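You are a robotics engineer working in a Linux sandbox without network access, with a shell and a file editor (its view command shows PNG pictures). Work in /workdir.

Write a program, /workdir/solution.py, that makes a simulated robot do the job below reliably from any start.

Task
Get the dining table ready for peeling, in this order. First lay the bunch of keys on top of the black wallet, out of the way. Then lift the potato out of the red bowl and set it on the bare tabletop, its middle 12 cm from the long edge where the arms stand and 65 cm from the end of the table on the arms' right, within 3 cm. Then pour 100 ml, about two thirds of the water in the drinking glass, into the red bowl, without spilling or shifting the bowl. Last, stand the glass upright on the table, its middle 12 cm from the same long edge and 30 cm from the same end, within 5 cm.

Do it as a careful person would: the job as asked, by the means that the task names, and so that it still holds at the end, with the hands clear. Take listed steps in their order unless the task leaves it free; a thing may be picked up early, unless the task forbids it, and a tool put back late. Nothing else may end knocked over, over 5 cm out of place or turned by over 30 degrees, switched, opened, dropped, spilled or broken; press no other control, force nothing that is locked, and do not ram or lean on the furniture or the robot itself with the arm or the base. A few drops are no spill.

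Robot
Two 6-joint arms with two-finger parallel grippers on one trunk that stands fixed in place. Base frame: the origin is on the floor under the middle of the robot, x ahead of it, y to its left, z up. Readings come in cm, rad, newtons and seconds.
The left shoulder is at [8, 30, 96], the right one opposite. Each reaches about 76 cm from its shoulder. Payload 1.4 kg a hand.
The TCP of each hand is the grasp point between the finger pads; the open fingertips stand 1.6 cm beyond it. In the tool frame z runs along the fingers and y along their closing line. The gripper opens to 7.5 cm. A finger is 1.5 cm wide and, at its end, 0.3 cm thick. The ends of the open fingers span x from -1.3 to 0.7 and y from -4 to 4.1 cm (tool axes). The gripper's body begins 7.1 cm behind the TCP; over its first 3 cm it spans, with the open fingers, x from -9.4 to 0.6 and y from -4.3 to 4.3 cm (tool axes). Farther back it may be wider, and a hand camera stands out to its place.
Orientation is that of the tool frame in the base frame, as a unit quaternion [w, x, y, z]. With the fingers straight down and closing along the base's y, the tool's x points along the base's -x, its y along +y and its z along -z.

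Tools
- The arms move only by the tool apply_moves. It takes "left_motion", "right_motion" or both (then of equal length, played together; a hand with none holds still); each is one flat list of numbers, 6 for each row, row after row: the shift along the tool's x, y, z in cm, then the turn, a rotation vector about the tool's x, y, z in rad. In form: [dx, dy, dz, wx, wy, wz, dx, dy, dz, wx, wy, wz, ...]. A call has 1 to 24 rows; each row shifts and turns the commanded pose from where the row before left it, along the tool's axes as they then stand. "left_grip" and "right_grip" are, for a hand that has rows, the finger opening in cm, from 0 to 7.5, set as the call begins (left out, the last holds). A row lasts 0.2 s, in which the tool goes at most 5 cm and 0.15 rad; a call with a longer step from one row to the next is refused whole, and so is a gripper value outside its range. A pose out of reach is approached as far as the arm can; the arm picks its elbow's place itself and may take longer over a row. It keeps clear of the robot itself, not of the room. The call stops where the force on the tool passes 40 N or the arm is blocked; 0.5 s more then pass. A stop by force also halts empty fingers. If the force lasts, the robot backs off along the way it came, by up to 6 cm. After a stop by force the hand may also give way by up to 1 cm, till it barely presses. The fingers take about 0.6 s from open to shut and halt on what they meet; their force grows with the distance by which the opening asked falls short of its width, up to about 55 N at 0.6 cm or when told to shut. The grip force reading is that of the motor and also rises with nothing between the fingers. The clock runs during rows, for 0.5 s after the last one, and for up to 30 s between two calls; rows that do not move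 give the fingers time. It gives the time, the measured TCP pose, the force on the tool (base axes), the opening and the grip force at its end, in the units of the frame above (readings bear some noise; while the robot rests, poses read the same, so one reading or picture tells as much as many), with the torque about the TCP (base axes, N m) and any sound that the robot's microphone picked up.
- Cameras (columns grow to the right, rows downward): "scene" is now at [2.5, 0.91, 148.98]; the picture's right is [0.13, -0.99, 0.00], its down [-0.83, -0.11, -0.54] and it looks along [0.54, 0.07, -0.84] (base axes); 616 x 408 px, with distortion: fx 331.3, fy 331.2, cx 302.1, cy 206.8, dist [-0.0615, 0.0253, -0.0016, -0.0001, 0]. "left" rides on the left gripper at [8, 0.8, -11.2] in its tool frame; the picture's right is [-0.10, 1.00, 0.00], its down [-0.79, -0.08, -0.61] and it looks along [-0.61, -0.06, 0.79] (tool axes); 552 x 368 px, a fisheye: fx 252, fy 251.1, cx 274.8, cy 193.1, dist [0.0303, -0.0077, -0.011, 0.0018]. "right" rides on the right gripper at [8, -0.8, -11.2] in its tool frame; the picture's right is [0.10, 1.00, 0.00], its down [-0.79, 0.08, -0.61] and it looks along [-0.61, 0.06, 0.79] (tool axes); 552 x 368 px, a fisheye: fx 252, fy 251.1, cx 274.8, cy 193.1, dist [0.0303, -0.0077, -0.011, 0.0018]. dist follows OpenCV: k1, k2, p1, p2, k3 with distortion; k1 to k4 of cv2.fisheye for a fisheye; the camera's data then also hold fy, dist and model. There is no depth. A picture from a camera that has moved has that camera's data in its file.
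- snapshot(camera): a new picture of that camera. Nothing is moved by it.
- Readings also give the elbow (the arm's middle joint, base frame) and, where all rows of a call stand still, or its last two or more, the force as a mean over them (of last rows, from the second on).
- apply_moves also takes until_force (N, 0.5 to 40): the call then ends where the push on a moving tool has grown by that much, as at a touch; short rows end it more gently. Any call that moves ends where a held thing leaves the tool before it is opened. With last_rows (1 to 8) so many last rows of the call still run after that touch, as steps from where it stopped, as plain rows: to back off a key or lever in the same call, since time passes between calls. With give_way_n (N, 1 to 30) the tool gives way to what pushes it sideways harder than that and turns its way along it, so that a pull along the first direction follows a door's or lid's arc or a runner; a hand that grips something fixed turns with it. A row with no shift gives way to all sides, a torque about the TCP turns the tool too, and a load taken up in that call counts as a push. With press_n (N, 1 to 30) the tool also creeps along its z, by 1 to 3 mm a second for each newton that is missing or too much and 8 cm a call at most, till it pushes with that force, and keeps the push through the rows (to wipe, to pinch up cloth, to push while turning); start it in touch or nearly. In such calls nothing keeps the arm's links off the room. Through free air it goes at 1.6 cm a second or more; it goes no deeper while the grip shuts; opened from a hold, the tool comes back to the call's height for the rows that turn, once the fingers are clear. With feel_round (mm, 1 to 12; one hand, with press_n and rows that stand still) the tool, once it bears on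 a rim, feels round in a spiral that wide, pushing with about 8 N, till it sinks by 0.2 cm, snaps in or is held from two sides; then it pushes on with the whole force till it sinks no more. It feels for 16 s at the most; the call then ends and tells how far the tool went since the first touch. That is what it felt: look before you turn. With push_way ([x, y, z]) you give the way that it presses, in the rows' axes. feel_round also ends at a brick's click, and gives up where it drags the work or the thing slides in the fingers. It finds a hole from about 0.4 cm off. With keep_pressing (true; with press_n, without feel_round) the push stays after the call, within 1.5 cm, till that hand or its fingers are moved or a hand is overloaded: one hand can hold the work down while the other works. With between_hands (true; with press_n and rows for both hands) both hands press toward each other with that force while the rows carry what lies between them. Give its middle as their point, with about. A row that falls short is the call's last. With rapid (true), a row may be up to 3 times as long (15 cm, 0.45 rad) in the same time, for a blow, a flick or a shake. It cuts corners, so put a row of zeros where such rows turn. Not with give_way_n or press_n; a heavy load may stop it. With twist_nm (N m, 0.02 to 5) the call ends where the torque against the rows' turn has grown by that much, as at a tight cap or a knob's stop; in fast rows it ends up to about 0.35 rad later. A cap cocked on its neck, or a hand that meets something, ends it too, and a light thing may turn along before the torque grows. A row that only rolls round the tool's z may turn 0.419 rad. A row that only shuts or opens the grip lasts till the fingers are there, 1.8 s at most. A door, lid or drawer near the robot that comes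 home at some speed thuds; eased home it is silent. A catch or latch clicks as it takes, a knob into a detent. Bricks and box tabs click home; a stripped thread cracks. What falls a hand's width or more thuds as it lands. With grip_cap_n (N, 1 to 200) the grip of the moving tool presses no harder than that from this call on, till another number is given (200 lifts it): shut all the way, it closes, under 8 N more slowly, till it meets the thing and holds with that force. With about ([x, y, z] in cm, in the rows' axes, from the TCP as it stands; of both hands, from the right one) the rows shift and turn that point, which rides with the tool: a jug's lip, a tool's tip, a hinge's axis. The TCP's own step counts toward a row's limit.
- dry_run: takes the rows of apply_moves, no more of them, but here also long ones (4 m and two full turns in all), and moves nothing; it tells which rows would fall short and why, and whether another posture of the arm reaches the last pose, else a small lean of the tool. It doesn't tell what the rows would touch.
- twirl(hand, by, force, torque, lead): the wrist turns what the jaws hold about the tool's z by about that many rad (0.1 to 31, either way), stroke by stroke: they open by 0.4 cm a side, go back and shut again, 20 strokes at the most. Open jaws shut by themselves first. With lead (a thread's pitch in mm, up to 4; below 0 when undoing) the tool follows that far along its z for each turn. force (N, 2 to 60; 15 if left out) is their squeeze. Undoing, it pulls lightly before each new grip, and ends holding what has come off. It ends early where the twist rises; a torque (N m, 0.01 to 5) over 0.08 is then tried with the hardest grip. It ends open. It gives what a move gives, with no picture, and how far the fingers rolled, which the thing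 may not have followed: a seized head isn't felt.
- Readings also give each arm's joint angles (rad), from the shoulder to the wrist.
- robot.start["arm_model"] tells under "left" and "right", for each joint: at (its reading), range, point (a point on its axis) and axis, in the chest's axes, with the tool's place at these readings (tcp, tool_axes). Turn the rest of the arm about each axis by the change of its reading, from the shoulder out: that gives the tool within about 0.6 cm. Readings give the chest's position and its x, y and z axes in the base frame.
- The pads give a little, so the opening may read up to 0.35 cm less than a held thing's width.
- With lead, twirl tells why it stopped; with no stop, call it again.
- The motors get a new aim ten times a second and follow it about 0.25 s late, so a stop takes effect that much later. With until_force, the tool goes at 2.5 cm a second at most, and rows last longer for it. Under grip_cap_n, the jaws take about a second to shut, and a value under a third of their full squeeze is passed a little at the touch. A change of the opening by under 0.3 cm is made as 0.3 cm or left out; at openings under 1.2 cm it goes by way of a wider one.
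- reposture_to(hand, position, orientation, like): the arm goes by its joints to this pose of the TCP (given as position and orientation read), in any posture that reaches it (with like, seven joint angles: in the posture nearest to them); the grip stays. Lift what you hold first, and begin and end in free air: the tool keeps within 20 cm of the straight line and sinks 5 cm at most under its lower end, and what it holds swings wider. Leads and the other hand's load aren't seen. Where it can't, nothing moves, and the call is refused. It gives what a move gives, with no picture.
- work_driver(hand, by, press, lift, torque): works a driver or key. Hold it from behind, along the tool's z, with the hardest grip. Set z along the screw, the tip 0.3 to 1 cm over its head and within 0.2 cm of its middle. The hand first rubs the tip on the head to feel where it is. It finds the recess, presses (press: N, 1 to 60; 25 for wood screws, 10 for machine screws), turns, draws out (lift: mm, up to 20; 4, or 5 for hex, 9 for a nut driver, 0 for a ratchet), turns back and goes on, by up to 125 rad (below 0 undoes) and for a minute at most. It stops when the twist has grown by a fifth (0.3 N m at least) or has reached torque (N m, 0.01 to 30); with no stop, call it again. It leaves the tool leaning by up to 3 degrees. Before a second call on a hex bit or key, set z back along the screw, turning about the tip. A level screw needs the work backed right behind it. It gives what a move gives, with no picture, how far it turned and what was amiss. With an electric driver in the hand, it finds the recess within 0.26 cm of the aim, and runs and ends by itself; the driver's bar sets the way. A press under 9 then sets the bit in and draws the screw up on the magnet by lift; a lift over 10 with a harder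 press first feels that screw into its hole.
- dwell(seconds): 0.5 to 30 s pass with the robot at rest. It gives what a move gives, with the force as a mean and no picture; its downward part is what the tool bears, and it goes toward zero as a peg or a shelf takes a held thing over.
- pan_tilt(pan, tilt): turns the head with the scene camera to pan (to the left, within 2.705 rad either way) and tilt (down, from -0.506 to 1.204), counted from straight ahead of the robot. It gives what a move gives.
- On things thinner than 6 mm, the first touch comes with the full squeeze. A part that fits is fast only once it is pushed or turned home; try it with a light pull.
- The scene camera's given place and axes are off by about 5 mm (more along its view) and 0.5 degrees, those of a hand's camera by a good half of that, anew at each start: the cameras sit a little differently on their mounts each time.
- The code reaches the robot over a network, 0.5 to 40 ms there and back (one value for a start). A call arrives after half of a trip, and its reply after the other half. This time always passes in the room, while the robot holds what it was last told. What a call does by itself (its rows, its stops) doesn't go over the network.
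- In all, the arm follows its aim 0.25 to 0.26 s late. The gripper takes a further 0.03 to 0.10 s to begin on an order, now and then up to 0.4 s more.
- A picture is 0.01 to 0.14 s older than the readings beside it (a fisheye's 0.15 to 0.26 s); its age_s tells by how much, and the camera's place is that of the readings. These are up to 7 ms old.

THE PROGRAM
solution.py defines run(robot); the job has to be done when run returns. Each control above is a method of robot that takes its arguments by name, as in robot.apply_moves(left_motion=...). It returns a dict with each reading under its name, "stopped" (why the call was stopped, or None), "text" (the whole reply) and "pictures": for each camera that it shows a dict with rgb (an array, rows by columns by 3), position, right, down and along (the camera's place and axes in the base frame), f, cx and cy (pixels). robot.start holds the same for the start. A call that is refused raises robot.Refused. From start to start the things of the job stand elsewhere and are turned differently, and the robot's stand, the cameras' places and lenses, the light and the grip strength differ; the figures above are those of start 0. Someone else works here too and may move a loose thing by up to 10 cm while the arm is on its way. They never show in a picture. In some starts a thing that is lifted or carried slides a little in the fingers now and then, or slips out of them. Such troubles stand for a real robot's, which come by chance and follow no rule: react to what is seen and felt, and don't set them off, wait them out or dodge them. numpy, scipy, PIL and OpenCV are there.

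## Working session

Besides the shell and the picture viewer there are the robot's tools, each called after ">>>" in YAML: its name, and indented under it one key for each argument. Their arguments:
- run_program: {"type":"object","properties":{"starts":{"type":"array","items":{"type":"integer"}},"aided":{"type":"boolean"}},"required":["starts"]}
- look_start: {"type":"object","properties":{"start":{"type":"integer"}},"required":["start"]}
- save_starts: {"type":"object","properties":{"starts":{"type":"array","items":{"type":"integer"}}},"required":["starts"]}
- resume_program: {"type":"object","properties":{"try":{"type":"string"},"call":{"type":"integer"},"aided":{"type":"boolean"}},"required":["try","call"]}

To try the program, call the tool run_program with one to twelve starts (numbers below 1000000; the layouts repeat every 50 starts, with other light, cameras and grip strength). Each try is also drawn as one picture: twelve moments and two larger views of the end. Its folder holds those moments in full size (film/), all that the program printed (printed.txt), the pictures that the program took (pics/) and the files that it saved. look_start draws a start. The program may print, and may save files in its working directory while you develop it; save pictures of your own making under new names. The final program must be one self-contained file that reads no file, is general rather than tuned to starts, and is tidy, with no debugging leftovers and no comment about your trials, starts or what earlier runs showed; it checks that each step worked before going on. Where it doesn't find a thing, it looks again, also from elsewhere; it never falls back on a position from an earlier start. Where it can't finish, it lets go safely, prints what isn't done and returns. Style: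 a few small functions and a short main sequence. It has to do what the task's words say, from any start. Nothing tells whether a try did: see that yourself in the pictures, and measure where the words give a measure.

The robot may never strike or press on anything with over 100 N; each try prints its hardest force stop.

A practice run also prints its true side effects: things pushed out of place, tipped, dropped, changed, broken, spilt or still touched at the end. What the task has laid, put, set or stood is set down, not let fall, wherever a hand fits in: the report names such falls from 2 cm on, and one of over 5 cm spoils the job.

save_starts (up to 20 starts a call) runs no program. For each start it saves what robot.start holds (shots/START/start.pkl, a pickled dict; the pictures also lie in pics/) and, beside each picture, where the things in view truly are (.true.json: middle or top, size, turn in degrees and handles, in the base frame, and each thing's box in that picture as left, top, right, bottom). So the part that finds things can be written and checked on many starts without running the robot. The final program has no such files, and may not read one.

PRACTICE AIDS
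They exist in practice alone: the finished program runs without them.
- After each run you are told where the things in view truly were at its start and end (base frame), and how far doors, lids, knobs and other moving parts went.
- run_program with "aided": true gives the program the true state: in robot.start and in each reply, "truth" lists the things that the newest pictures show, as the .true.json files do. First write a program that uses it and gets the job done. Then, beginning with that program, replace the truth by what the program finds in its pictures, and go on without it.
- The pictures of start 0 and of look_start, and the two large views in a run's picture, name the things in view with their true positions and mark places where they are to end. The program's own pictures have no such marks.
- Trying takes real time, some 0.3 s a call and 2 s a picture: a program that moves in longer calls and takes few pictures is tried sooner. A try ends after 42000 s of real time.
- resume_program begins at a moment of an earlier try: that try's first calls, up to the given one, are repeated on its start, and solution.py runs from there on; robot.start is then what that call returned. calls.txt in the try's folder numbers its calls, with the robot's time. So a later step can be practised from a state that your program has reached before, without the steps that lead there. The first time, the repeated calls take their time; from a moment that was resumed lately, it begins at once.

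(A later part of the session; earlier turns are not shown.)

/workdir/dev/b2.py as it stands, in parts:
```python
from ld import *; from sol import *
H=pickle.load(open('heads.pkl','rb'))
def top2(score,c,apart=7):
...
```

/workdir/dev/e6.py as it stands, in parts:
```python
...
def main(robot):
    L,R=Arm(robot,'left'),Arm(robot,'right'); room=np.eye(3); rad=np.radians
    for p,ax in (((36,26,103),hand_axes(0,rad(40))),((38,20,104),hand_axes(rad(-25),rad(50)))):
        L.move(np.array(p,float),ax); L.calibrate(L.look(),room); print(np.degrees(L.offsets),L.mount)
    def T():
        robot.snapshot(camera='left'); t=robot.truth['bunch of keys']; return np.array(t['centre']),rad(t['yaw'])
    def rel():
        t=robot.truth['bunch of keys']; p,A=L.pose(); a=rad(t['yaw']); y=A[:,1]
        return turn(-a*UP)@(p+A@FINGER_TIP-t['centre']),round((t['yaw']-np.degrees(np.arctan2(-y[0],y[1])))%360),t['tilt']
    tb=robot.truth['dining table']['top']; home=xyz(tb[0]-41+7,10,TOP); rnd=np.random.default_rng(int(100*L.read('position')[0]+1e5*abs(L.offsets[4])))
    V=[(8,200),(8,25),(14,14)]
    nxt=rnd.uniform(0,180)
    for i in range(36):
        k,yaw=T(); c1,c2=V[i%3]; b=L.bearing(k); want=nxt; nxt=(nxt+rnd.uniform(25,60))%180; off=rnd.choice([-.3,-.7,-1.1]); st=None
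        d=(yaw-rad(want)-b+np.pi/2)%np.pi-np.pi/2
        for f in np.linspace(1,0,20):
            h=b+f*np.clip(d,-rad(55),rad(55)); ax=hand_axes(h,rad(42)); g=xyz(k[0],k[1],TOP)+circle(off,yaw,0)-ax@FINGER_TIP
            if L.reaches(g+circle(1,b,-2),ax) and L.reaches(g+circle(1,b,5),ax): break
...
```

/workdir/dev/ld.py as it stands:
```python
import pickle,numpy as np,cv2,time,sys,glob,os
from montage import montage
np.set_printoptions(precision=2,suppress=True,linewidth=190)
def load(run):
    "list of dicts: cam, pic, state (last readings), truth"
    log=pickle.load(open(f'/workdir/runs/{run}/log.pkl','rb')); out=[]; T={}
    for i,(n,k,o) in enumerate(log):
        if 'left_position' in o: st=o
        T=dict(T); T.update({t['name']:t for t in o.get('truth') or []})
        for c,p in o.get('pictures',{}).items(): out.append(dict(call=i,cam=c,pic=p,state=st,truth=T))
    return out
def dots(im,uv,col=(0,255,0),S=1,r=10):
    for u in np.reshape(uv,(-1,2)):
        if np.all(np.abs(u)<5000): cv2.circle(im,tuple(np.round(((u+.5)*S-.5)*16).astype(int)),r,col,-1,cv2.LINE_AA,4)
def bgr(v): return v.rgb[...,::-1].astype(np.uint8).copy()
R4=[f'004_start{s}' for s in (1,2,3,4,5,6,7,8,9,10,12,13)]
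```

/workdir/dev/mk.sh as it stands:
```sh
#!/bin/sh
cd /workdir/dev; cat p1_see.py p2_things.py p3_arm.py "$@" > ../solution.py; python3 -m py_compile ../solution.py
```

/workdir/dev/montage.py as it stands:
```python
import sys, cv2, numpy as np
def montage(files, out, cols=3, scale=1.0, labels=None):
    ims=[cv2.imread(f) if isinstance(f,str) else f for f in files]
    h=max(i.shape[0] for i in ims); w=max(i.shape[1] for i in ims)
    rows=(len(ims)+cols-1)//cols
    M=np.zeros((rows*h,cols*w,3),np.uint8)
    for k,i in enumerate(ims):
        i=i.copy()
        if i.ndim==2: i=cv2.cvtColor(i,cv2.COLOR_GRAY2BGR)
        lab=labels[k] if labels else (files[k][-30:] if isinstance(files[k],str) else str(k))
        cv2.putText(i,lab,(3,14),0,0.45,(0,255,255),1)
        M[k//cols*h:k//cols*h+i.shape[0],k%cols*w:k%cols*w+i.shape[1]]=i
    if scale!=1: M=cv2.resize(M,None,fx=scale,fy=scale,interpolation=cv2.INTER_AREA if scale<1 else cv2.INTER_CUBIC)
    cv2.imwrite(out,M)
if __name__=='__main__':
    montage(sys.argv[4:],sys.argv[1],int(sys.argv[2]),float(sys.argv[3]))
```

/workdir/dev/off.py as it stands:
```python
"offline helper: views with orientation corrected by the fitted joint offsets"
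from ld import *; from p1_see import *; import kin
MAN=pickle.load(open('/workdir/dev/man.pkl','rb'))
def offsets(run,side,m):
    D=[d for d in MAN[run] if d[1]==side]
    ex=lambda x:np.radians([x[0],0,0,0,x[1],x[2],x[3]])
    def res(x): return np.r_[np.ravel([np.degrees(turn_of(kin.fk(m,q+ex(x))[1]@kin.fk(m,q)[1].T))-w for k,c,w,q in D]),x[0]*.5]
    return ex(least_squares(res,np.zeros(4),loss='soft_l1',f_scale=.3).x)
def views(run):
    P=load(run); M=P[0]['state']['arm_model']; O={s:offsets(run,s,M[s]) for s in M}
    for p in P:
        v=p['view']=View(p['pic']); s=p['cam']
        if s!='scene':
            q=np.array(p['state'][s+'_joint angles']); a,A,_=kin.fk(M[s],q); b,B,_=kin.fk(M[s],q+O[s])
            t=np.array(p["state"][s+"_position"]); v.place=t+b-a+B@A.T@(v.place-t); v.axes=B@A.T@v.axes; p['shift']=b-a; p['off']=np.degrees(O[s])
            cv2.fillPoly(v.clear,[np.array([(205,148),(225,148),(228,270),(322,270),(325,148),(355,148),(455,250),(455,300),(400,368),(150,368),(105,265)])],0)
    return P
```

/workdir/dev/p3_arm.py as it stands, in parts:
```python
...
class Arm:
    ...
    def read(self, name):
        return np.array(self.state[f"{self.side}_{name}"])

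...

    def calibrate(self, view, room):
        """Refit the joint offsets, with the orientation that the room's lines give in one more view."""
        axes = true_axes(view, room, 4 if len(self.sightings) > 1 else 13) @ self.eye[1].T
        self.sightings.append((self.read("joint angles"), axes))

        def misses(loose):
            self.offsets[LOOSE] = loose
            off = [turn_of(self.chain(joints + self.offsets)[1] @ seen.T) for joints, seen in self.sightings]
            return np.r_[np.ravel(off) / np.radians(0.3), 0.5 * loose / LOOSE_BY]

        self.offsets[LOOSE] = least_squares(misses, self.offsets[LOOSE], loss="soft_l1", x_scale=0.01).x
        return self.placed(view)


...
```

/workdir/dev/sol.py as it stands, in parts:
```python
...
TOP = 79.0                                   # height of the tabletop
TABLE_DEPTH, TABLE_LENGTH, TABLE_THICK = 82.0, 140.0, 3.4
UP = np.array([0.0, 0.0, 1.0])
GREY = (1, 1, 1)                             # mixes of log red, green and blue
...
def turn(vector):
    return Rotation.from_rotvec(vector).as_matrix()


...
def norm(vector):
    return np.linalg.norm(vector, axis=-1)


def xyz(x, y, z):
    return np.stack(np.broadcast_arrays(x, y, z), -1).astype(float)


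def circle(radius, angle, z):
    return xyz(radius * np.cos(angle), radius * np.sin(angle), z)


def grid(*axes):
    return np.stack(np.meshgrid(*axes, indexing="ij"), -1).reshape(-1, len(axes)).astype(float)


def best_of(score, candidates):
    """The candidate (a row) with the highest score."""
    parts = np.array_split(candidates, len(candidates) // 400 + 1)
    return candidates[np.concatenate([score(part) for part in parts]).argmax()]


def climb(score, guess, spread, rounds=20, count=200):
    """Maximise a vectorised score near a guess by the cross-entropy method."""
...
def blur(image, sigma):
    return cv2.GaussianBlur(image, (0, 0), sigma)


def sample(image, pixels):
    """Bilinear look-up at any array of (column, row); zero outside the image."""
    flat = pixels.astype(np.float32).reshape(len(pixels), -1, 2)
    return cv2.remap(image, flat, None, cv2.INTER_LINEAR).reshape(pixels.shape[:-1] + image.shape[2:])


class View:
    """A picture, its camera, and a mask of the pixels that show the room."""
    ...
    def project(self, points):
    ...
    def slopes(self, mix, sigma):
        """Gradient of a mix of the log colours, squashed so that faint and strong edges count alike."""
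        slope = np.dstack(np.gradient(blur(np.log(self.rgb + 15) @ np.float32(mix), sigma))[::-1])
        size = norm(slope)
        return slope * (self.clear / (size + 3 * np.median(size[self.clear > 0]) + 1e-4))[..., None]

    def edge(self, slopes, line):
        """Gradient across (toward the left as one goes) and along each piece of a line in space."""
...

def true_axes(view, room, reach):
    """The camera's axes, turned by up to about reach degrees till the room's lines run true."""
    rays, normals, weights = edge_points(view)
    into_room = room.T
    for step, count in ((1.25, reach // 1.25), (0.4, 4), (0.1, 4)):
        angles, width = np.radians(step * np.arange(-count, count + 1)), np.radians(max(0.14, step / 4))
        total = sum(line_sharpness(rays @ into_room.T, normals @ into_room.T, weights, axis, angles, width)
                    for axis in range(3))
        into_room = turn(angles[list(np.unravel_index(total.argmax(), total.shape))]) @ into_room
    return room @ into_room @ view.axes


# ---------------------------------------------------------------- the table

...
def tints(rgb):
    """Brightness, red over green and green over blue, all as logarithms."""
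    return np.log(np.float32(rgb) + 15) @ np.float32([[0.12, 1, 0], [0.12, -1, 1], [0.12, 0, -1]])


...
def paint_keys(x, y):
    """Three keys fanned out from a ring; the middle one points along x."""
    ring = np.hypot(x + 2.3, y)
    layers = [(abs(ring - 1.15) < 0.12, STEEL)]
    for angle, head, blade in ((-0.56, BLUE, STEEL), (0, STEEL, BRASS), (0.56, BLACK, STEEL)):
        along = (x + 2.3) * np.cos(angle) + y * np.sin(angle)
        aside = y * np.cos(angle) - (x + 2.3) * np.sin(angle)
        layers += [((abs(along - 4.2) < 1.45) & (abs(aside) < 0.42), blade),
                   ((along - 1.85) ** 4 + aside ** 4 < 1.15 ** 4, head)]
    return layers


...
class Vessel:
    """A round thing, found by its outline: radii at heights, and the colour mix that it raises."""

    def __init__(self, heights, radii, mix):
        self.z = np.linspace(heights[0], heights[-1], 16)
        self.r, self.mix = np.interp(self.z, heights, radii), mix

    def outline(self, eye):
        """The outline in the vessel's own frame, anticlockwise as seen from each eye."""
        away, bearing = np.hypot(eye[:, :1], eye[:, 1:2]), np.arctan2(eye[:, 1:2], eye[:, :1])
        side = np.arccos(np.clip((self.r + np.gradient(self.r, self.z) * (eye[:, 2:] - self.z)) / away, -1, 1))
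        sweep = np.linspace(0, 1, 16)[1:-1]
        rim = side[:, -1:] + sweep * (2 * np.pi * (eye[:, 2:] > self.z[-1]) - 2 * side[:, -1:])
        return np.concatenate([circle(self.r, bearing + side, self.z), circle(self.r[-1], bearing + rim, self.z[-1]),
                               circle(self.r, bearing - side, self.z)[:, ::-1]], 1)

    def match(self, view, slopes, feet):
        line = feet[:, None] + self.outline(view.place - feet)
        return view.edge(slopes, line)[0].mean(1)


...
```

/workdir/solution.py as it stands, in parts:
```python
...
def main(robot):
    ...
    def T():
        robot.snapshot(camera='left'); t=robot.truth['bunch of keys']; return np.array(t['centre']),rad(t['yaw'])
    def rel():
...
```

```bash
cd /workdir/dev
cat > b4.py <<'E'
from ld import *; from sol import *
H=pickle.load(open('heads.pkl','rb'))
deep,long=82,140
ends=[((0,8,z),(0,long-8,z)) for z in (0,-3.4)]+[((deep,2,0),(deep,long-2,0))]+[((8,y,0),(deep,y,0)) for y in (0,long/2-.4,long/2+.4,long)]
lines=np.array([np.linspace(a,b,50) for a,b in ends])+[0,0,TOP]
out=[]
for run,(V,T,tr,w) in H.items():
    for v in V: v.place=v.place+T.seen_too_high*UP
    true=np.array(tr['dining table']['top'])-[41,70,79]; res=[]
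    for use,pen in (([3],.005),([3],.03),([1,2,3],.005),([1,2,3],.03),([0,1,2,3],.015)):
        S=[(V[i],V[i].slopes(GREY,1.0)) for i in use]
        def score(s): 
            t=0
            for v,sl in S:
                a,b=v.edge(sl,lines+s[:,None,None]); t=t+(abs(a)-abs(b)).mean((1,2))
            return t/len(S)-pen*s[:,2]**2
        s0=best_of(score,true+grid(np.arange(-3,3,.3),np.arange(-2,2,.3),np.arange(-1.5,1.6,.3)))
        s,q=climb(score,s0,[.2,.2,.2]); res.append(s-true)
    v=V[3]; sl=v.slopes(GREY,.8); xs=np.arange(-4,4.1,.5)
    print(run,*res); out.append(res)
    print('      profile',np.array([v.edge(sl,lines[0]+true+[x,0,0])[0].mean() for x in xs]))
print(np.std(out,0),np.mean(out,0))
E
python3 b4.py
```

```text
004_start1 [-0.1  -0.04  0.79] [-0.08 -0.04  0.68] [-0.04 -0.01  0.78] [0.03 0.   0.69] [0.05 0.01 0.65]
      profile [ 0.1   0.1   0.09 -0.22 -0.59 -0.4  -0.08 -0.1  -0.45 -0.58 -0.34 -0.01  0.03  0.01  0.03  0.07  0.11]
004_start2 [ 0.39 -0.18 -0.68] [ 0.35 -0.19 -0.59] [ 0.34 -0.21 -0.78] [ 0.26 -0.23 -0.63] [ 0.27 -0.21 -0.62]
      profile [ 0.04  0.13  0.05 -0.57 -0.65 -0.24 -0.05 -0.48 -0.74 -0.59 -0.11  0.07  0.07  0.08  0.13  0.14  0.08]
004_start3 [ 0.39  0.64 -0.38] [ 0.38  0.63 -0.33] [ 0.36  0.53 -0.33] [ 0.33  0.53 -0.29] [ 0.33  0.56 -0.25]
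      profile [ 0.1   0.05  0.14 -0.26 -0.66 -0.3  -0.1  -0.11 -0.6  -0.63 -0.22 -0.03 -0.01  0.03  0.06  0.11  0.06]
004_start4 [-0.16 -0.48  0.18] [-0.14 -0.48  0.15] [-0.13 -0.39  0.22] [-0.1  -0.4   0.19] [-0.08 -0.4   0.18]
      profile [ 0.06  0.1   0.01 -0.53 -0.57 -0.23 -0.07 -0.46 -0.7  -0.59 -0.16  0.03  0.02  0.06  0.12  0.16  0.1 ]
004_start5 [-0.84 -0.48  1.69] [-0.56 -0.47  1.45] [-0.68 -0.32  1.88] [-0.44 -0.77  1.43] [-0.46 -0.42  1.59]
      profile [ 0.12  0.12  0.04 -0.42 -0.6  -0.29 -0.04 -0.23 -0.65 -0.68 -0.32  0.04  0.07  0.09  0.07  0.09  0.09]
004_start6 [-0.53  0.73  0.62] [-0.48  0.73  0.53] [-0.44  0.71  0.66] [-0.36  0.71  0.53] [-0.34  0.69  0.51]
      profile [ 0.13  0.09 -0.39 -0.68 -0.53 -0.05 -0.12 -0.52 -0.64 -0.45 -0.09  0.03  0.05  0.1   0.15  0.17  0.1 ]
004_start7 [ 0.42  0.44 -0.68] [ 0.31  0.43 -0.54] [ 0.39  0.34 -0.72] [ 0.31  0.33 -0.63] [ 0.36  0.4  -0.57]
      profile [ 0.14  0.15  0.11 -0.43 -0.6  -0.21 -0.08 -0.45 -0.68 -0.57 -0.15  0.04  0.06  0.09  0.11  0.1   0.07]
004_start8 [ 0.41  0.47 -0.47] [ 0.34  0.46 -0.36] [ 0.38  0.45 -0.53] [ 0.33  0.45 -0.43] [ 0.36  0.44 -0.39]
      profile [ 0.01  0.03 -0.18 -0.46 -0.41 -0.11 -0.09 -0.41 -0.62 -0.55 -0.2   0.05  0.08  0.07  0.06  0.09  0.08]
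004_start9 [ 0.06  0.03 -0.86] [ 0.04  0.02 -0.7 ] [ 0.05 -0.02 -0.83] [ 0.01 -0.04 -0.71] [ 0.05  0.   -0.71]
      profile [ 0.09  0.14 -0.22 -0.58 -0.21 -0.04 -0.33 -0.72 -0.66 -0.2   0.03  0.05  0.05  0.1   0.14  0.1   0.06]
004_start10 [-0.36  0.13  0.11] [-0.37  0.13  0.09] [-0.34  0.15  0.1 ] [-0.34  0.15  0.1 ] [-0.28  0.18  0.04]
      profile [ 0.15  0.19 -0.26 -0.62 -0.33  0.02 -0.19 -0.67 -0.68 -0.29  0.04  0.03  0.02  0.04  0.11  0.1   0.02]
004_start12 [0.06 0.92 0.06] [0.06 0.92 0.06] [0.15 0.8  0.  ] [0.15 0.8  0.  ] [ 0.2   0.81 -0.03]
      profile [ 0.01  0.04 -0.22 -0.52 -0.47 -0.14 -0.11 -0.4  -0.66 -0.61 -0.3  -0.02  0.03  0.04  0.07  0.11  0.09]
004_start13 [-0.92  0.15  0.71] [-0.84  0.17  0.57] [-0.71 -0.08  0.71] [-0.62 -0.1   0.6 ] [-0.64 -0.02  0.58]
      profile [ 0.16  0.04 -0.55 -0.66 -0.29 -0.11 -0.46 -0.71 -0.61 -0.21  0.01  0.03  0.06  0.09  0.13  0.07  0.01]
[[0.46 0.44 0.73]
 [0.39 0.43 0.61]
 [0.39 0.38 0.78]
 [0.32 0.45 0.63]
 [0.33 0.39 0.64]] [[-0.1   0.19  0.09]
 [-0.08  0.19  0.08]
 [-0.06  0.16  0.1 ]
 [-0.04  0.12  0.07]
 [-0.01  0.17  0.08]]
```

```bash
cd /workdir/dev; cat > b5.py <<'E'
from off import *
ims=[]
for run in R4[:5]:
    P=views(run); g=np.array(P[19]['truth']['glass']['centre'])
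    for i in (19,20,21):
        v=P[i]['view']; c=v.project(g[None])[0].astype(int)
        im=cv2.getRectSubPix(bgr(v),(130,170),(float(c[0]),float(c[1])))[::-1,::-1]
        ims.append(cv2.resize(im,None,fx=2,fy=2,interpolation=cv2.INTER_CUBIC))
        if run==R4[0]: print(v.place-g+[0,0,5.5],np.array(P[i]['state']['right_position'])-g+[0,0,5.5])
montage(ims[0::3]+ims[1::3]+ims[2::3],'/tmp/m.png',5,1.0)
E
python3 b5.py
```

```text
[-24.04   0.45  19.38] [-11.78   0.38  17.  ]
[-22.1    0.19  12.46] [-9.59  0.36 12.37]
[-20.48   0.05   7.89] [-8.11  0.27  9.43]
```

View /tmp/m.png

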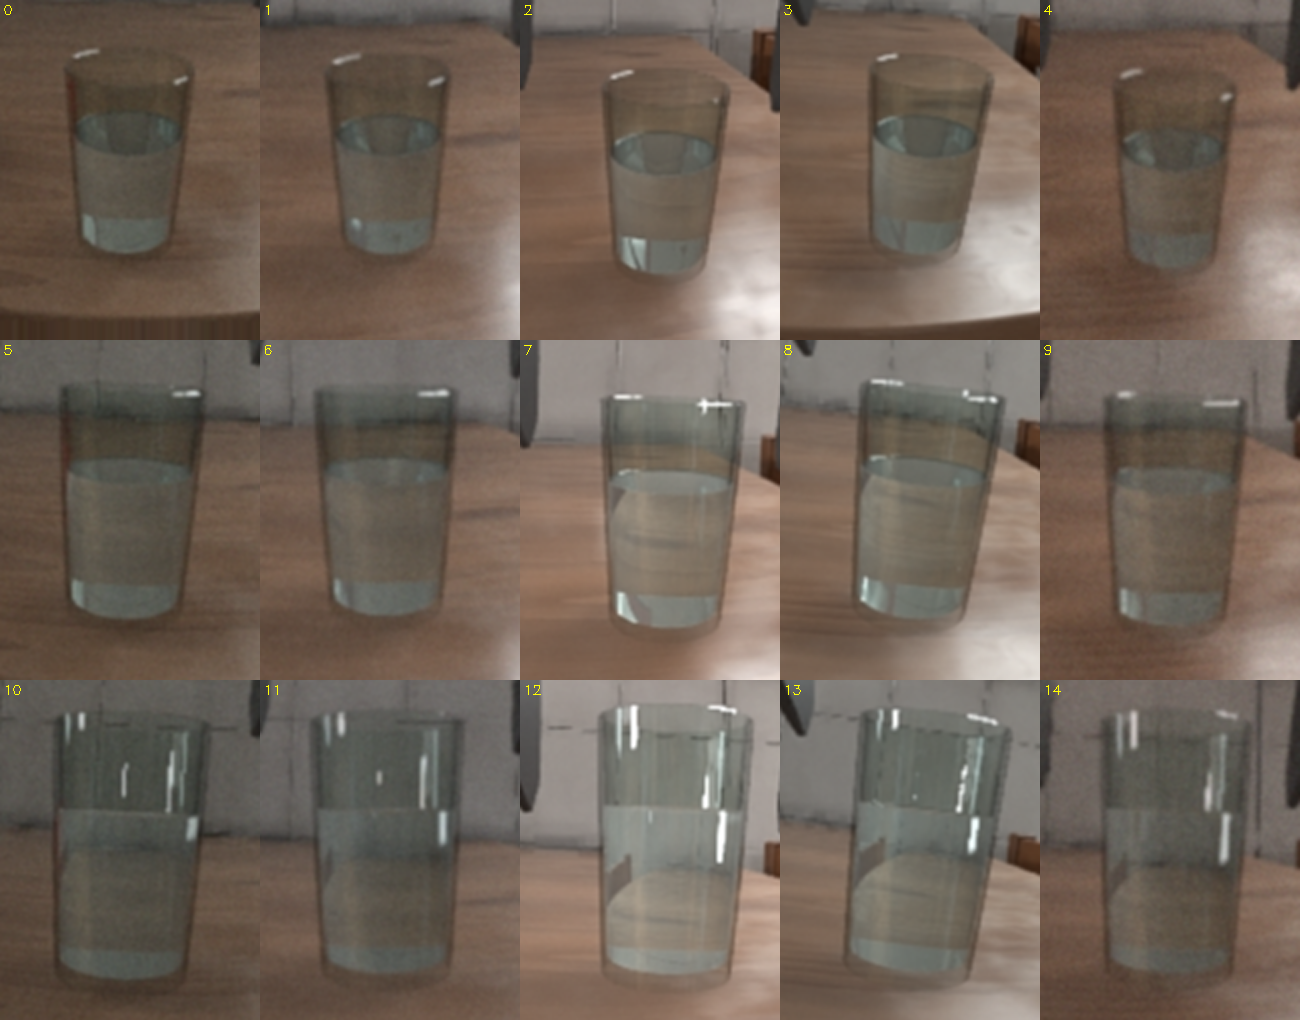

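```bash
cd /workdir/dev; python3 - <<'E'
s=open('p1_see.py').read()
# room is square to the base: drop the room argument
s=s.replace('''def true_axes(view, room, reach):''','''def true_axes(view, reach):''')
s=s.replace('''    into_room = room.T
''','''    into_room = np.eye(3)
''').replace('return room @ into_room @ view.axes','return into_room @ view.axes')
a=s.index('# ---------------------------------------------------------------- the table')
s=s[:a]+'''def find_table(views):
    """The near right corner of the tabletop, by its outline and the joint across its middle, and the fit."""
    deep, long = TABLE_DEPTH, TABLE_LENGTH
    ends = [((0, 8, z), (0, long - 8, z)) for z in (0, -TABLE_THICK)] + [((deep, 2, 0), (deep, long - 2, 0))]
    ends += [((8, y, 0), (deep, y, 0)) for y in (0, long / 2 - 0.4, long / 2 + 0.4, long)]
    lines = np.array([np.linspace(a, b, 50) for a, b in ends])

    def score(corners, slopes):
        edges = [view.edge(slope, lines + corners[:, None, None]) for view, slope in zip(views, slopes)]
        fit = np.mean([(abs(across) - abs(along)).mean((1, 2)) for across, along in edges], 0)
        return fit - 0.015 * (corners[:, 2] - TOP) ** 2

    coarse, fine = [[view.slopes(GREY, sigma) for view in views] for sigma in (2.0, 1.0)]
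    corner = best_of(lambda c: score(c, coarse), grid(np.arange(30, 75), np.arange(-100, -40), [TOP]))
    near = grid(np.arange(-3, 3.1, 0.3), np.arange(-1.5, 1.6, 0.3), np.arange(-2, 2.1, 0.4))
    return climb(lambda c: score(c, fine), best_of(lambda c: score(c, fine), corner + near), [0.2] * 3, 10)
'''
open('p1_see.py','w').write(s)
s=open('p3_arm.py').read()
s=s.replace('def calibrate(self, view, room):','def calibrate(self, view):').replace('true_axes(view, room, 4 if','true_axes(view, 4 if')
open('p3_arm.py','w').write(s)
E
cat > p2_things.py <<'E'


# ---------------------------------------------------------------- the things

WOOD, STEEL, BLACK, RED = (140, 100, 78), (130, 128, 124), (42, 42, 42), (140, 30, 28)
BLUE, BRASS, PEEL = (65, 85, 150), (145, 115, 50), (150, 115, 62)


def tints(rgb):
    """Brightness, red over green and green over blue, all as logarithms."""
    return np.log(np.float32(rgb) + 15) @ np.float32([[0.12, 1, 0], [0.12, -1, 1], [0.12, 0, -1]])


class Sketch:
    """A low thing, found by its colours as seen from above. A pose is (x, y, z, yaw)."""

    def __init__(self, name, paint, ground, level, radius, height, step, turns, sure):
        self.name, self.level, self.radius, self.height = name, TOP + level, radius, height
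        self.step, self.yaws, self.sure = step, np.radians(np.arange(0, turns, 22.5)), sure
        x, y = np.mgrid[-9:9:0.05, -9:9:0.05]
        image = np.full(x.shape + (3,), ground, np.float32)
        for inside, colour in paint(x, y):
            image[inside] = colour
        near = cv2.distanceTransform(np.uint8((image == ground).all(2)), cv2.DIST_L2, 3) * 0.05 < 3 * step
        every = (slice(None, None, round(step / 0.05)),) * 2
        self.points = xyz(x, y, 0)[every][near[every]]
        self.tints = tints(blur(image, 0.5 * step / 0.05))[every][near[every]]

    def likeness(self, view, image, poses):
        """Correlation with the picture for each pose."""
        points = poses[:, None, :3] + self.points @ turn(-poses[:, 3:] * UP)
        seen = sample(image, view.project(points))
        weight, seen = seen[..., 3:], seen[..., :3]
        total = weight.sum(1, keepdims=True) + 1e-6
        a, b = [t - (t * weight).sum(1, keepdims=True) / total for t in (seen, self.tints[None])]
        ab, aa, bb = [((t * weight).sum(1, keepdims=True) / total).sum((1, 2)) for t in (a * b, a * a, b * b)]
        return ab / np.sqrt((aa + 0.002) * (bb + 0.002)) * np.minimum(1, 1.3 * weight.mean((1, 2)))

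    def find(self, view, low, high):
        """The best pose between two corners (x, y), and its likeness."""
        per_cm = view.focal[0] / norm(xyz(*(low + high) / 2, TOP) - view.place)
        coarse, fine = [np.dstack([tints(blur(view.rgb, max(0.5, k * self.step * per_cm))), view.clear])
                        for k in (0.6, 0.3)]
        xs, ys = [np.arange(a, b, 2 * self.step) for a, b in zip(low, high)]
        pose = best_of(lambda p: self.likeness(view, coarse, p), grid(xs, ys, [self.level], self.yaws))
        return climb(lambda p: self.likeness(view, fine, p) - 0.02 * (p[:, 2] - self.level) ** 2,
                     pose, [self.step, self.step, 0.3, 0.15])


def paint_keys(x, y):
    """Three keys fanned out from a ring; the middle one points along x."""
    ring = np.hypot(x + 2.3, y)
    layers = [(abs(ring - 1.15) < 0.12, STEEL)]
    for angle, head, blade in ((-0.56, BLUE, STEEL), (0, STEEL, BRASS), (0.56, BLACK, STEEL)):
        along = (x + 2.3) * np.cos(angle) + y * np.sin(angle)
        aside = y * np.cos(angle) - (x + 2.3) * np.sin(angle)
        layers += [((abs(along - 4.2) < 1.45) & (abs(aside) < 0.42), blade),
                   ((along - 1.85) ** 4 + aside ** 4 < 1.15 ** 4, head)]
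    return layers


def paint_wallet(x, y):
    return [((abs(x) < 5.5) & (abs(y) < 4.6), BLACK)]


def paint_potato(x, y):
    return [(np.hypot(x / 4.2, y / 2.85) < 1, PEEL)]


class Vessel:
    """A round thing, found by its outline: radii at heights, and the colour mix that it raises."""

    def __init__(self, name, heights, radii, mix, sure):
        self.name, self.radius, self.height, self.mix, self.sure = name, radii[-1], heights[-1], mix, sure
        self.z = np.linspace(heights[0], heights[-1], 16)
        self.r = np.interp(self.z, heights, radii)

    def outline(self, eye):
        """The outline in the vessel's own frame, anticlockwise as seen from each eye."""
        away, bearing = np.hypot(eye[:, :1], eye[:, 1:2]), np.arctan2(eye[:, 1:2], eye[:, :1])
        side = np.arccos(np.clip((self.r + np.gradient(self.r, self.z) * (eye[:, 2:] - self.z)) / away, -1, 1))
        sweep = np.linspace(0, 1, 16)[1:-1]
        rim = side[:, -1:] + sweep * (2 * np.pi * (eye[:, 2:] > self.z[-1]) - 2 * side[:, -1:])
        return np.concatenate([circle(self.r, bearing + side, self.z), circle(self.r[-1], bearing + rim, self.z[-1]),
                               circle(self.r, bearing - side, self.z)[:, ::-1]], 1)

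    def match(self, view, slopes, feet):
        line = feet[:, None] + self.outline(view.place - feet)
        return view.edge(slopes, line)[0].mean(1) - 0.03 * (feet[:, 2] - TOP) ** 2

    def find(self, view, low, high):
        """The best pose (of the foot's middle) between two corners (x, y), and its match."""
        coarse, fine = view.slopes(self.mix, 2.5 if view.fisheye else 1.5), view.slopes(self.mix, 1.0)
        xs, ys = [np.arange(a, b, 0.3 if view.fisheye else 0.6) for a, b in zip(low, high)]
        foot = best_of(lambda f: self.match(view, coarse, f), grid(xs, ys, [TOP]))
        foot = climb(lambda f: self.match(view, coarse, f), foot, [0.4, 0.4, 0.3], 10)[0]
        foot, match = climb(lambda f: self.match(view, fine, f), foot, [0.15] * 3, 12)
        return np.r_[foot, 0], match


KEYS = Sketch("keys", paint_keys, WOOD, 0.4, 3.7, 0.7, 0.4, 360, 0.5)
KEYS_ON_WALLET = Sketch("keys", paint_keys, BLACK, 2.2, 3.7, 2.5, 0.4, 360, 0.5)
WALLET = Sketch("wallet", paint_wallet, WOOD, 1.2, 6.5, 1.8, 0.9, 180, 0.6)
POTATO_IN_BOWL = Sketch("potato", paint_potato, RED, 2.7, 4.2, 4.9, 0.6, 180, 0.55)
POTATO = Sketch("potato", paint_potato, WOOD, 2.2, 4.2, 4.4, 0.6, 180, 0.55)
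BOWL = Vessel("bowl", (1.5, 3, 4.5, 5.9), (5.5, 6.35, 7.05, 7.48), (1, -0.6, -0.4), 0.55)
GLASS = Vessel("glass", (0.5, 11), (2.83, 3.37), (-1, 0, 0), 0.4)
E
./mk.sh; cp ../solution.py sol.py; cat > b6.py <<'E'
from off import *; import sol
def conv(v):
    w=sol.View.__new__(sol.View); w.__dict__.update(v.__dict__); return w
for run in R4:
    P=views(run); print(run)
    for name,K,idx in (('bunch of keys',sol.KEYS,(7,8,9)),('wallet',sol.WALLET,(9,11)),('bowl',sol.BOWL,(12,13)),('potato',sol.POTATO_IN_BOWL,(6,12,13)),('glass',sol.GLASS,(19,20,21))):
        o=[]
        for i in idx:
            t=P[i]['truth'][name]; c=np.array(t['centre']); R=3 if name=='potato' else 12
            f,q=K.find(conv(P[i]['view']),c[:2]-R-.13,c[:2]+R)
            o.append('%5.1f %5.1f z%4.1f %4d q%.2f'%(*(f[:2]-c[:2]),f[2]-79,(np.degrees(f[3])-t['yaw']+90)%180-90 if name not in('bowl','glass') else 0,q))
        print('   %-7s'%name[-6:],' | '.join(o))
E
time python3 b6.py
```

```text
004_start1
   f keys    0.3   0.0 z 0.5    3 q0.77 |   0.2   0.0 z 0.4    7 q0.75 |   0.6  -0.1 z 0.3    7 q0.69
   wallet   11.1 -11.0 z 1.0  -53 q0.04 |  -2.6   0.0 z 2.0   -1 q0.77
   bowl      1.2  -0.1 z 0.2    0 q0.75 |   1.1   0.1 z-0.1    0 q0.74
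   potato   -0.2   0.0 z 2.8   -9 q0.82 |   3.9   0.8 z 2.3   16 q0.66 |   3.6   2.1 z 2.8  -68 q0.55
   glass     1.1   0.1 z-0.1    0 q0.57 |   1.2   0.1 z-0.6    0 q0.58 |   0.9   0.1 z-0.2    0 q0.58
004_start2
   f keys    0.2  -0.4 z 0.3   -1 q0.75 |   0.6  -0.6 z 0.1   -4 q0.53 |   0.5  -0.5 z 0.2   -5 q0.45
   wallet    3.9  -0.4 z 0.2    8 q0.67 |  -2.9   0.4 z 2.3   -5 q0.79
   bowl      1.1   0.2 z 0.2    0 q0.75 |   0.7   0.4 z 0.1    0 q0.74
   potato   -0.4   0.1 z 2.8  -10 q0.84 |   4.1   1.1 z 2.2   17 q0.67 |   3.5   2.4 z 2.7  -71 q0.57
   glass     1.0  -0.1 z-0.2    0 q0.61 |   1.2   0.1 z-0.5    0 q0.60 |   0.9   0.1 z-0.1    0 q0.58
004_start3
   f keys   -0.1   0.5 z 0.3   -3 q0.83 |   0.1   0.3 z 0.1   -4 q0.78 |   0.2   0.3 z 0.1   -5 q0.73
   wallet   13.3 -13.4 z 1.3  -55 q0.51 |  -3.1   0.4 z 2.0   -6 q0.81
   bowl     -0.9  -0.5 z-0.1    0 q0.75 |  -1.4  -0.3 z 0.0    0 q0.70
   potato    0.8   1.1 z 2.8   -8 q0.83 |   2.3   0.3 z 2.2   19 q0.66 |   4.6   1.0 z 2.1   21 q0.69
   glass    -1.5  -0.5 z-0.0    0 q0.65 |  -1.3  -0.7 z-0.1    0 q0.65 |  -1.5  -0.6 z 0.2    0 q0.53
004_start4
   f keys   -0.7   0.5 z 0.4    3 q0.66 |  -0.4   0.3 z 0.2    5 q0.60 |  -1.5   0.8 z 0.6    0 q0.60
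   wallet   -1.6  -1.7 z 0.6   11 q0.37 |  -4.0   0.9 z 2.1    1 q0.77
   bowl      0.7  -0.9 z 0.3    0 q0.84 |   1.3  -0.8 z-0.1    0 q0.72
   potato    0.0   0.5 z 2.8  -13 q0.80 |   2.0   0.3 z 2.8   86 q0.64 |   3.8   1.1 z 2.9  -72 q0.51
   glass     0.8  -0.9 z-0.1    0 q0.64 |   1.1  -0.8 z-0.4    0 q0.65 |   0.8  -0.7 z-0.1    0 q0.64
004_start5
   f keys   -1.2  -0.1 z 0.7    1 q0.85 |  -1.0  -0.3 z 0.6    2 q0.77 |  -0.9  -0.3 z 0.6    2 q0.73
   wallet    8.2   1.7 z 0.0  -70 q0.40 |  -2.8   1.3 z 2.2   87 q0.71
   bowl     -0.8  -0.1 z 0.2    0 q0.73 |   0.1  -0.0 z-0.3    0 q0.60
   potato    0.5  -0.7 z 2.9   -9 q0.81 |   2.9   0.5 z 2.2   18 q0.64 |   6.7   1.2 z 1.8   21 q0.71
   glass    -0.3  -0.2 z-0.3    0 q0.57 |   0.0  -0.2 z-0.6    0 q0.59 |  -0.2  -0.1 z-0.1    0 q0.55
004_start6
   f keys   -1.5  -0.1 z 0.2    0 q0.66 |  -0.9  -0.6 z 0.1   -2 q0.53 |   0.0  -1.1 z-0.1   -1 q0.46
   wallet    6.7 -12.7 z 0.8  -24 q0.06 |  -5.4   0.7 z 2.4    7 q0.78
   bowl     -1.1  -0.3 z 0.1    0 q0.84 |  -0.3  -0.3 z-0.3    0 q0.68
   potato    0.6   1.5 z 2.9   -9 q0.83 |   0.0   0.8 z 2.7   81 q0.65 |   5.8   0.2 z 1.8   15 q0.72
   glass    -0.6  -0.5 z-0.2    0 q0.60 |  -0.8  -0.4 z 0.0    0 q0.66 |  -0.8  -0.1 z-0.1    0 q0.64
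004_start7
   f keys   -0.3   0.7 z 0.6   -3 q0.71 |  -0.1   0.5 z 0.5   -4 q0.65 |  -0.9   1.1 z 0.9  -10 q0.60
   wallet    3.2  -2.0 z 0.5   34 q0.48 |  -3.9   1.4 z 2.4    0 q0.78
   bowl      2.2  -0.2 z 0.2    0 q0.84 |   2.7  -0.1 z-0.1    0 q0.85
   potato   -0.4   0.9 z 2.8  -10 q0.81 |   3.3   1.0 z 2.8   84 q0.63 |   8.8   0.7 z 2.0   17 q0.68
   glass   -12.5  -9.2 z 1.1    0 q0.38 |   3.0  -0.1 z-0.9    0 q0.63 |   2.7  -0.1 z-0.4    0 q0.64
004_start8
   f keys    0.8  -0.6 z-0.1    4 q0.60 |   2.0  -1.2 z-0.5    8 q0.59 |   2.2  -1.2 z-0.4    8 q0.62
   wallet   13.8 -10.0 z 0.9   56 q0.05 |  -2.5  -0.3 z 2.0   85 q0.76
   bowl     -0.3  -0.8 z 0.4    0 q0.84 |   0.4  -0.9 z-0.1    0 q0.77
   potato   -0.6   0.4 z 2.8   -8 q0.78 |   1.4   0.4 z 2.8  -89 q0.63 |   2.7   0.8 z 2.9  -80 q0.55
   glass    -0.2  -0.7 z 0.1    0 q0.62 |  -0.1  -0.8 z-0.3    0 q0.63 |  -0.2  -0.7 z 0.0    0 q0.55
004_start9
   f keys   -0.8   0.2 z 0.4    4 q0.81 |  -0.8   0.1 z 0.3    5 q0.76 |  -1.0   0.3 z 0.4    5 q0.70
   wallet    1.4  -0.2 z 1.0   14 q0.46 |  -3.6   0.1 z 2.1    0 q0.76
   bowl     -1.0  -0.1 z 0.0    0 q0.77 |  -0.9  -0.0 z-0.4    0 q0.66
   potato    0.5  -0.2 z 2.8  -11 q0.79 |   1.0   0.7 z 2.4   14 q0.62 |   3.3   1.2 z 2.1   21 q0.62
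   glass    -1.0  -0.2 z-0.3    0 q0.58 |  -1.1  -0.2 z-0.1    0 q0.70 |  -0.9  -0.2 z-0.1    0 q0.62
004_start10
   f keys   -0.5   0.2 z 0.2   -3 q0.72 |  -0.4   0.1 z 0.1   -4 q0.67 |  -0.5   0.4 z 0.1   -6 q0.60
   wallet   -0.1  -2.2 z 0.2   88 q0.60 |  -4.0  -0.1 z 2.1    2 q0.77
   bowl      0.7  -0.5 z 0.2    0 q0.80 |   0.3  -0.4 z 0.1    0 q0.75
   potato    0.1   0.3 z 2.9   -7 q0.80 |   3.7   0.4 z 2.2   17 q0.64 |   2.9   1.6 z 2.7  -71 q0.55
   glass     0.4  -0.8 z 0.0    0 q0.62 |   0.7  -0.7 z 0.0    0 q0.65 |   0.5  -0.8 z-0.0    0 q0.65
004_start12
   f keys   -1.4   0.6 z 0.7    4 q0.84 |  -1.9   0.6 z 0.8    5 q0.78 |  -2.0   0.6 z 0.8    3 q0.75
   wallet   -4.4   1.7 z 1.3  -62 q0.65 |  -3.8   0.8 z 2.4   87 q0.80
   bowl      2.5  -0.6 z 0.2    0 q0.75 |   3.0  -0.5 z-0.0    0 q0.80
   potato    1.4  -0.1 z 2.8   -4 q0.77 |   4.0   0.7 z 2.7  -86 q0.64 |   5.2   1.2 z 2.6  -77 q0.57
   glass     3.1  -0.7 z-0.1    0 q0.54 |   3.3  -0.6 z-0.7    0 q0.56 |   2.9  -0.6 z-0.2    0 q0.55
004_start13
   f keys   -0.8   0.0 z 0.7    2 q0.85 |  -1.3   0.2 z 0.8    3 q0.81 |  -1.3   0.3 z 0.8    2 q0.78
   wallet    1.1  -2.2 z 1.4   79 q0.54 |  -3.2   0.5 z 2.3   88 q0.78
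   bowl      2.1  -0.1 z-0.1    0 q0.82 |   2.7   0.0 z-0.6    0 q0.77
   potato   -0.3   0.5 z 2.9   -7 q0.81 |   3.0   1.1 z 2.6   83 q0.66 |   4.8   1.7 z 2.6  -72 q0.55
   glass   -10.9 -10.6 z 0.4    0 q0.38 | -10.1 -10.1 z 0.4    0 q0.57 |   2.3  -0.3 z-0.4    0 q0.64
real	1m10.824s
user	1m7.565s
sys	0m4.176s
```

```bash
cd /workdir/dev; cat > b7.py <<'E'
from off import *
ims=[]
for run,i in (('004_start1',11),('004_start6',11),('004_start12',11),('004_start1',12),('004_start7',13),('004_start9',12),('004_start7',19),('004_start13',19),('004_start13',20)):
    P=views(run); v=P[i]['view']; ims.append(bgr(v)[::-1,::-1]); print(run,i,v.place)
montage(ims,'/tmp/m.png',3,1.0)
E
python3 b7.py
```

```text
004_start1 11 [31.7  35.71 87.75]
004_start6 11 [35.21 31.82 87.53]
004_start12 11 [50.54 29.67 88.45]
004_start1 12 [ 37.06 -21.1   97.11]
004_start7 13 [ 42.37 -22.53  90.8 ]
004_start9 12 [ 35.72 -22.21  96.84]
004_start7 19 [ 38.02 -43.16  97.9 ]
004_start13 19 [ 28.2  -38.47  98.39]
004_start13 20 [ 29.98 -39.17  91.72]
```

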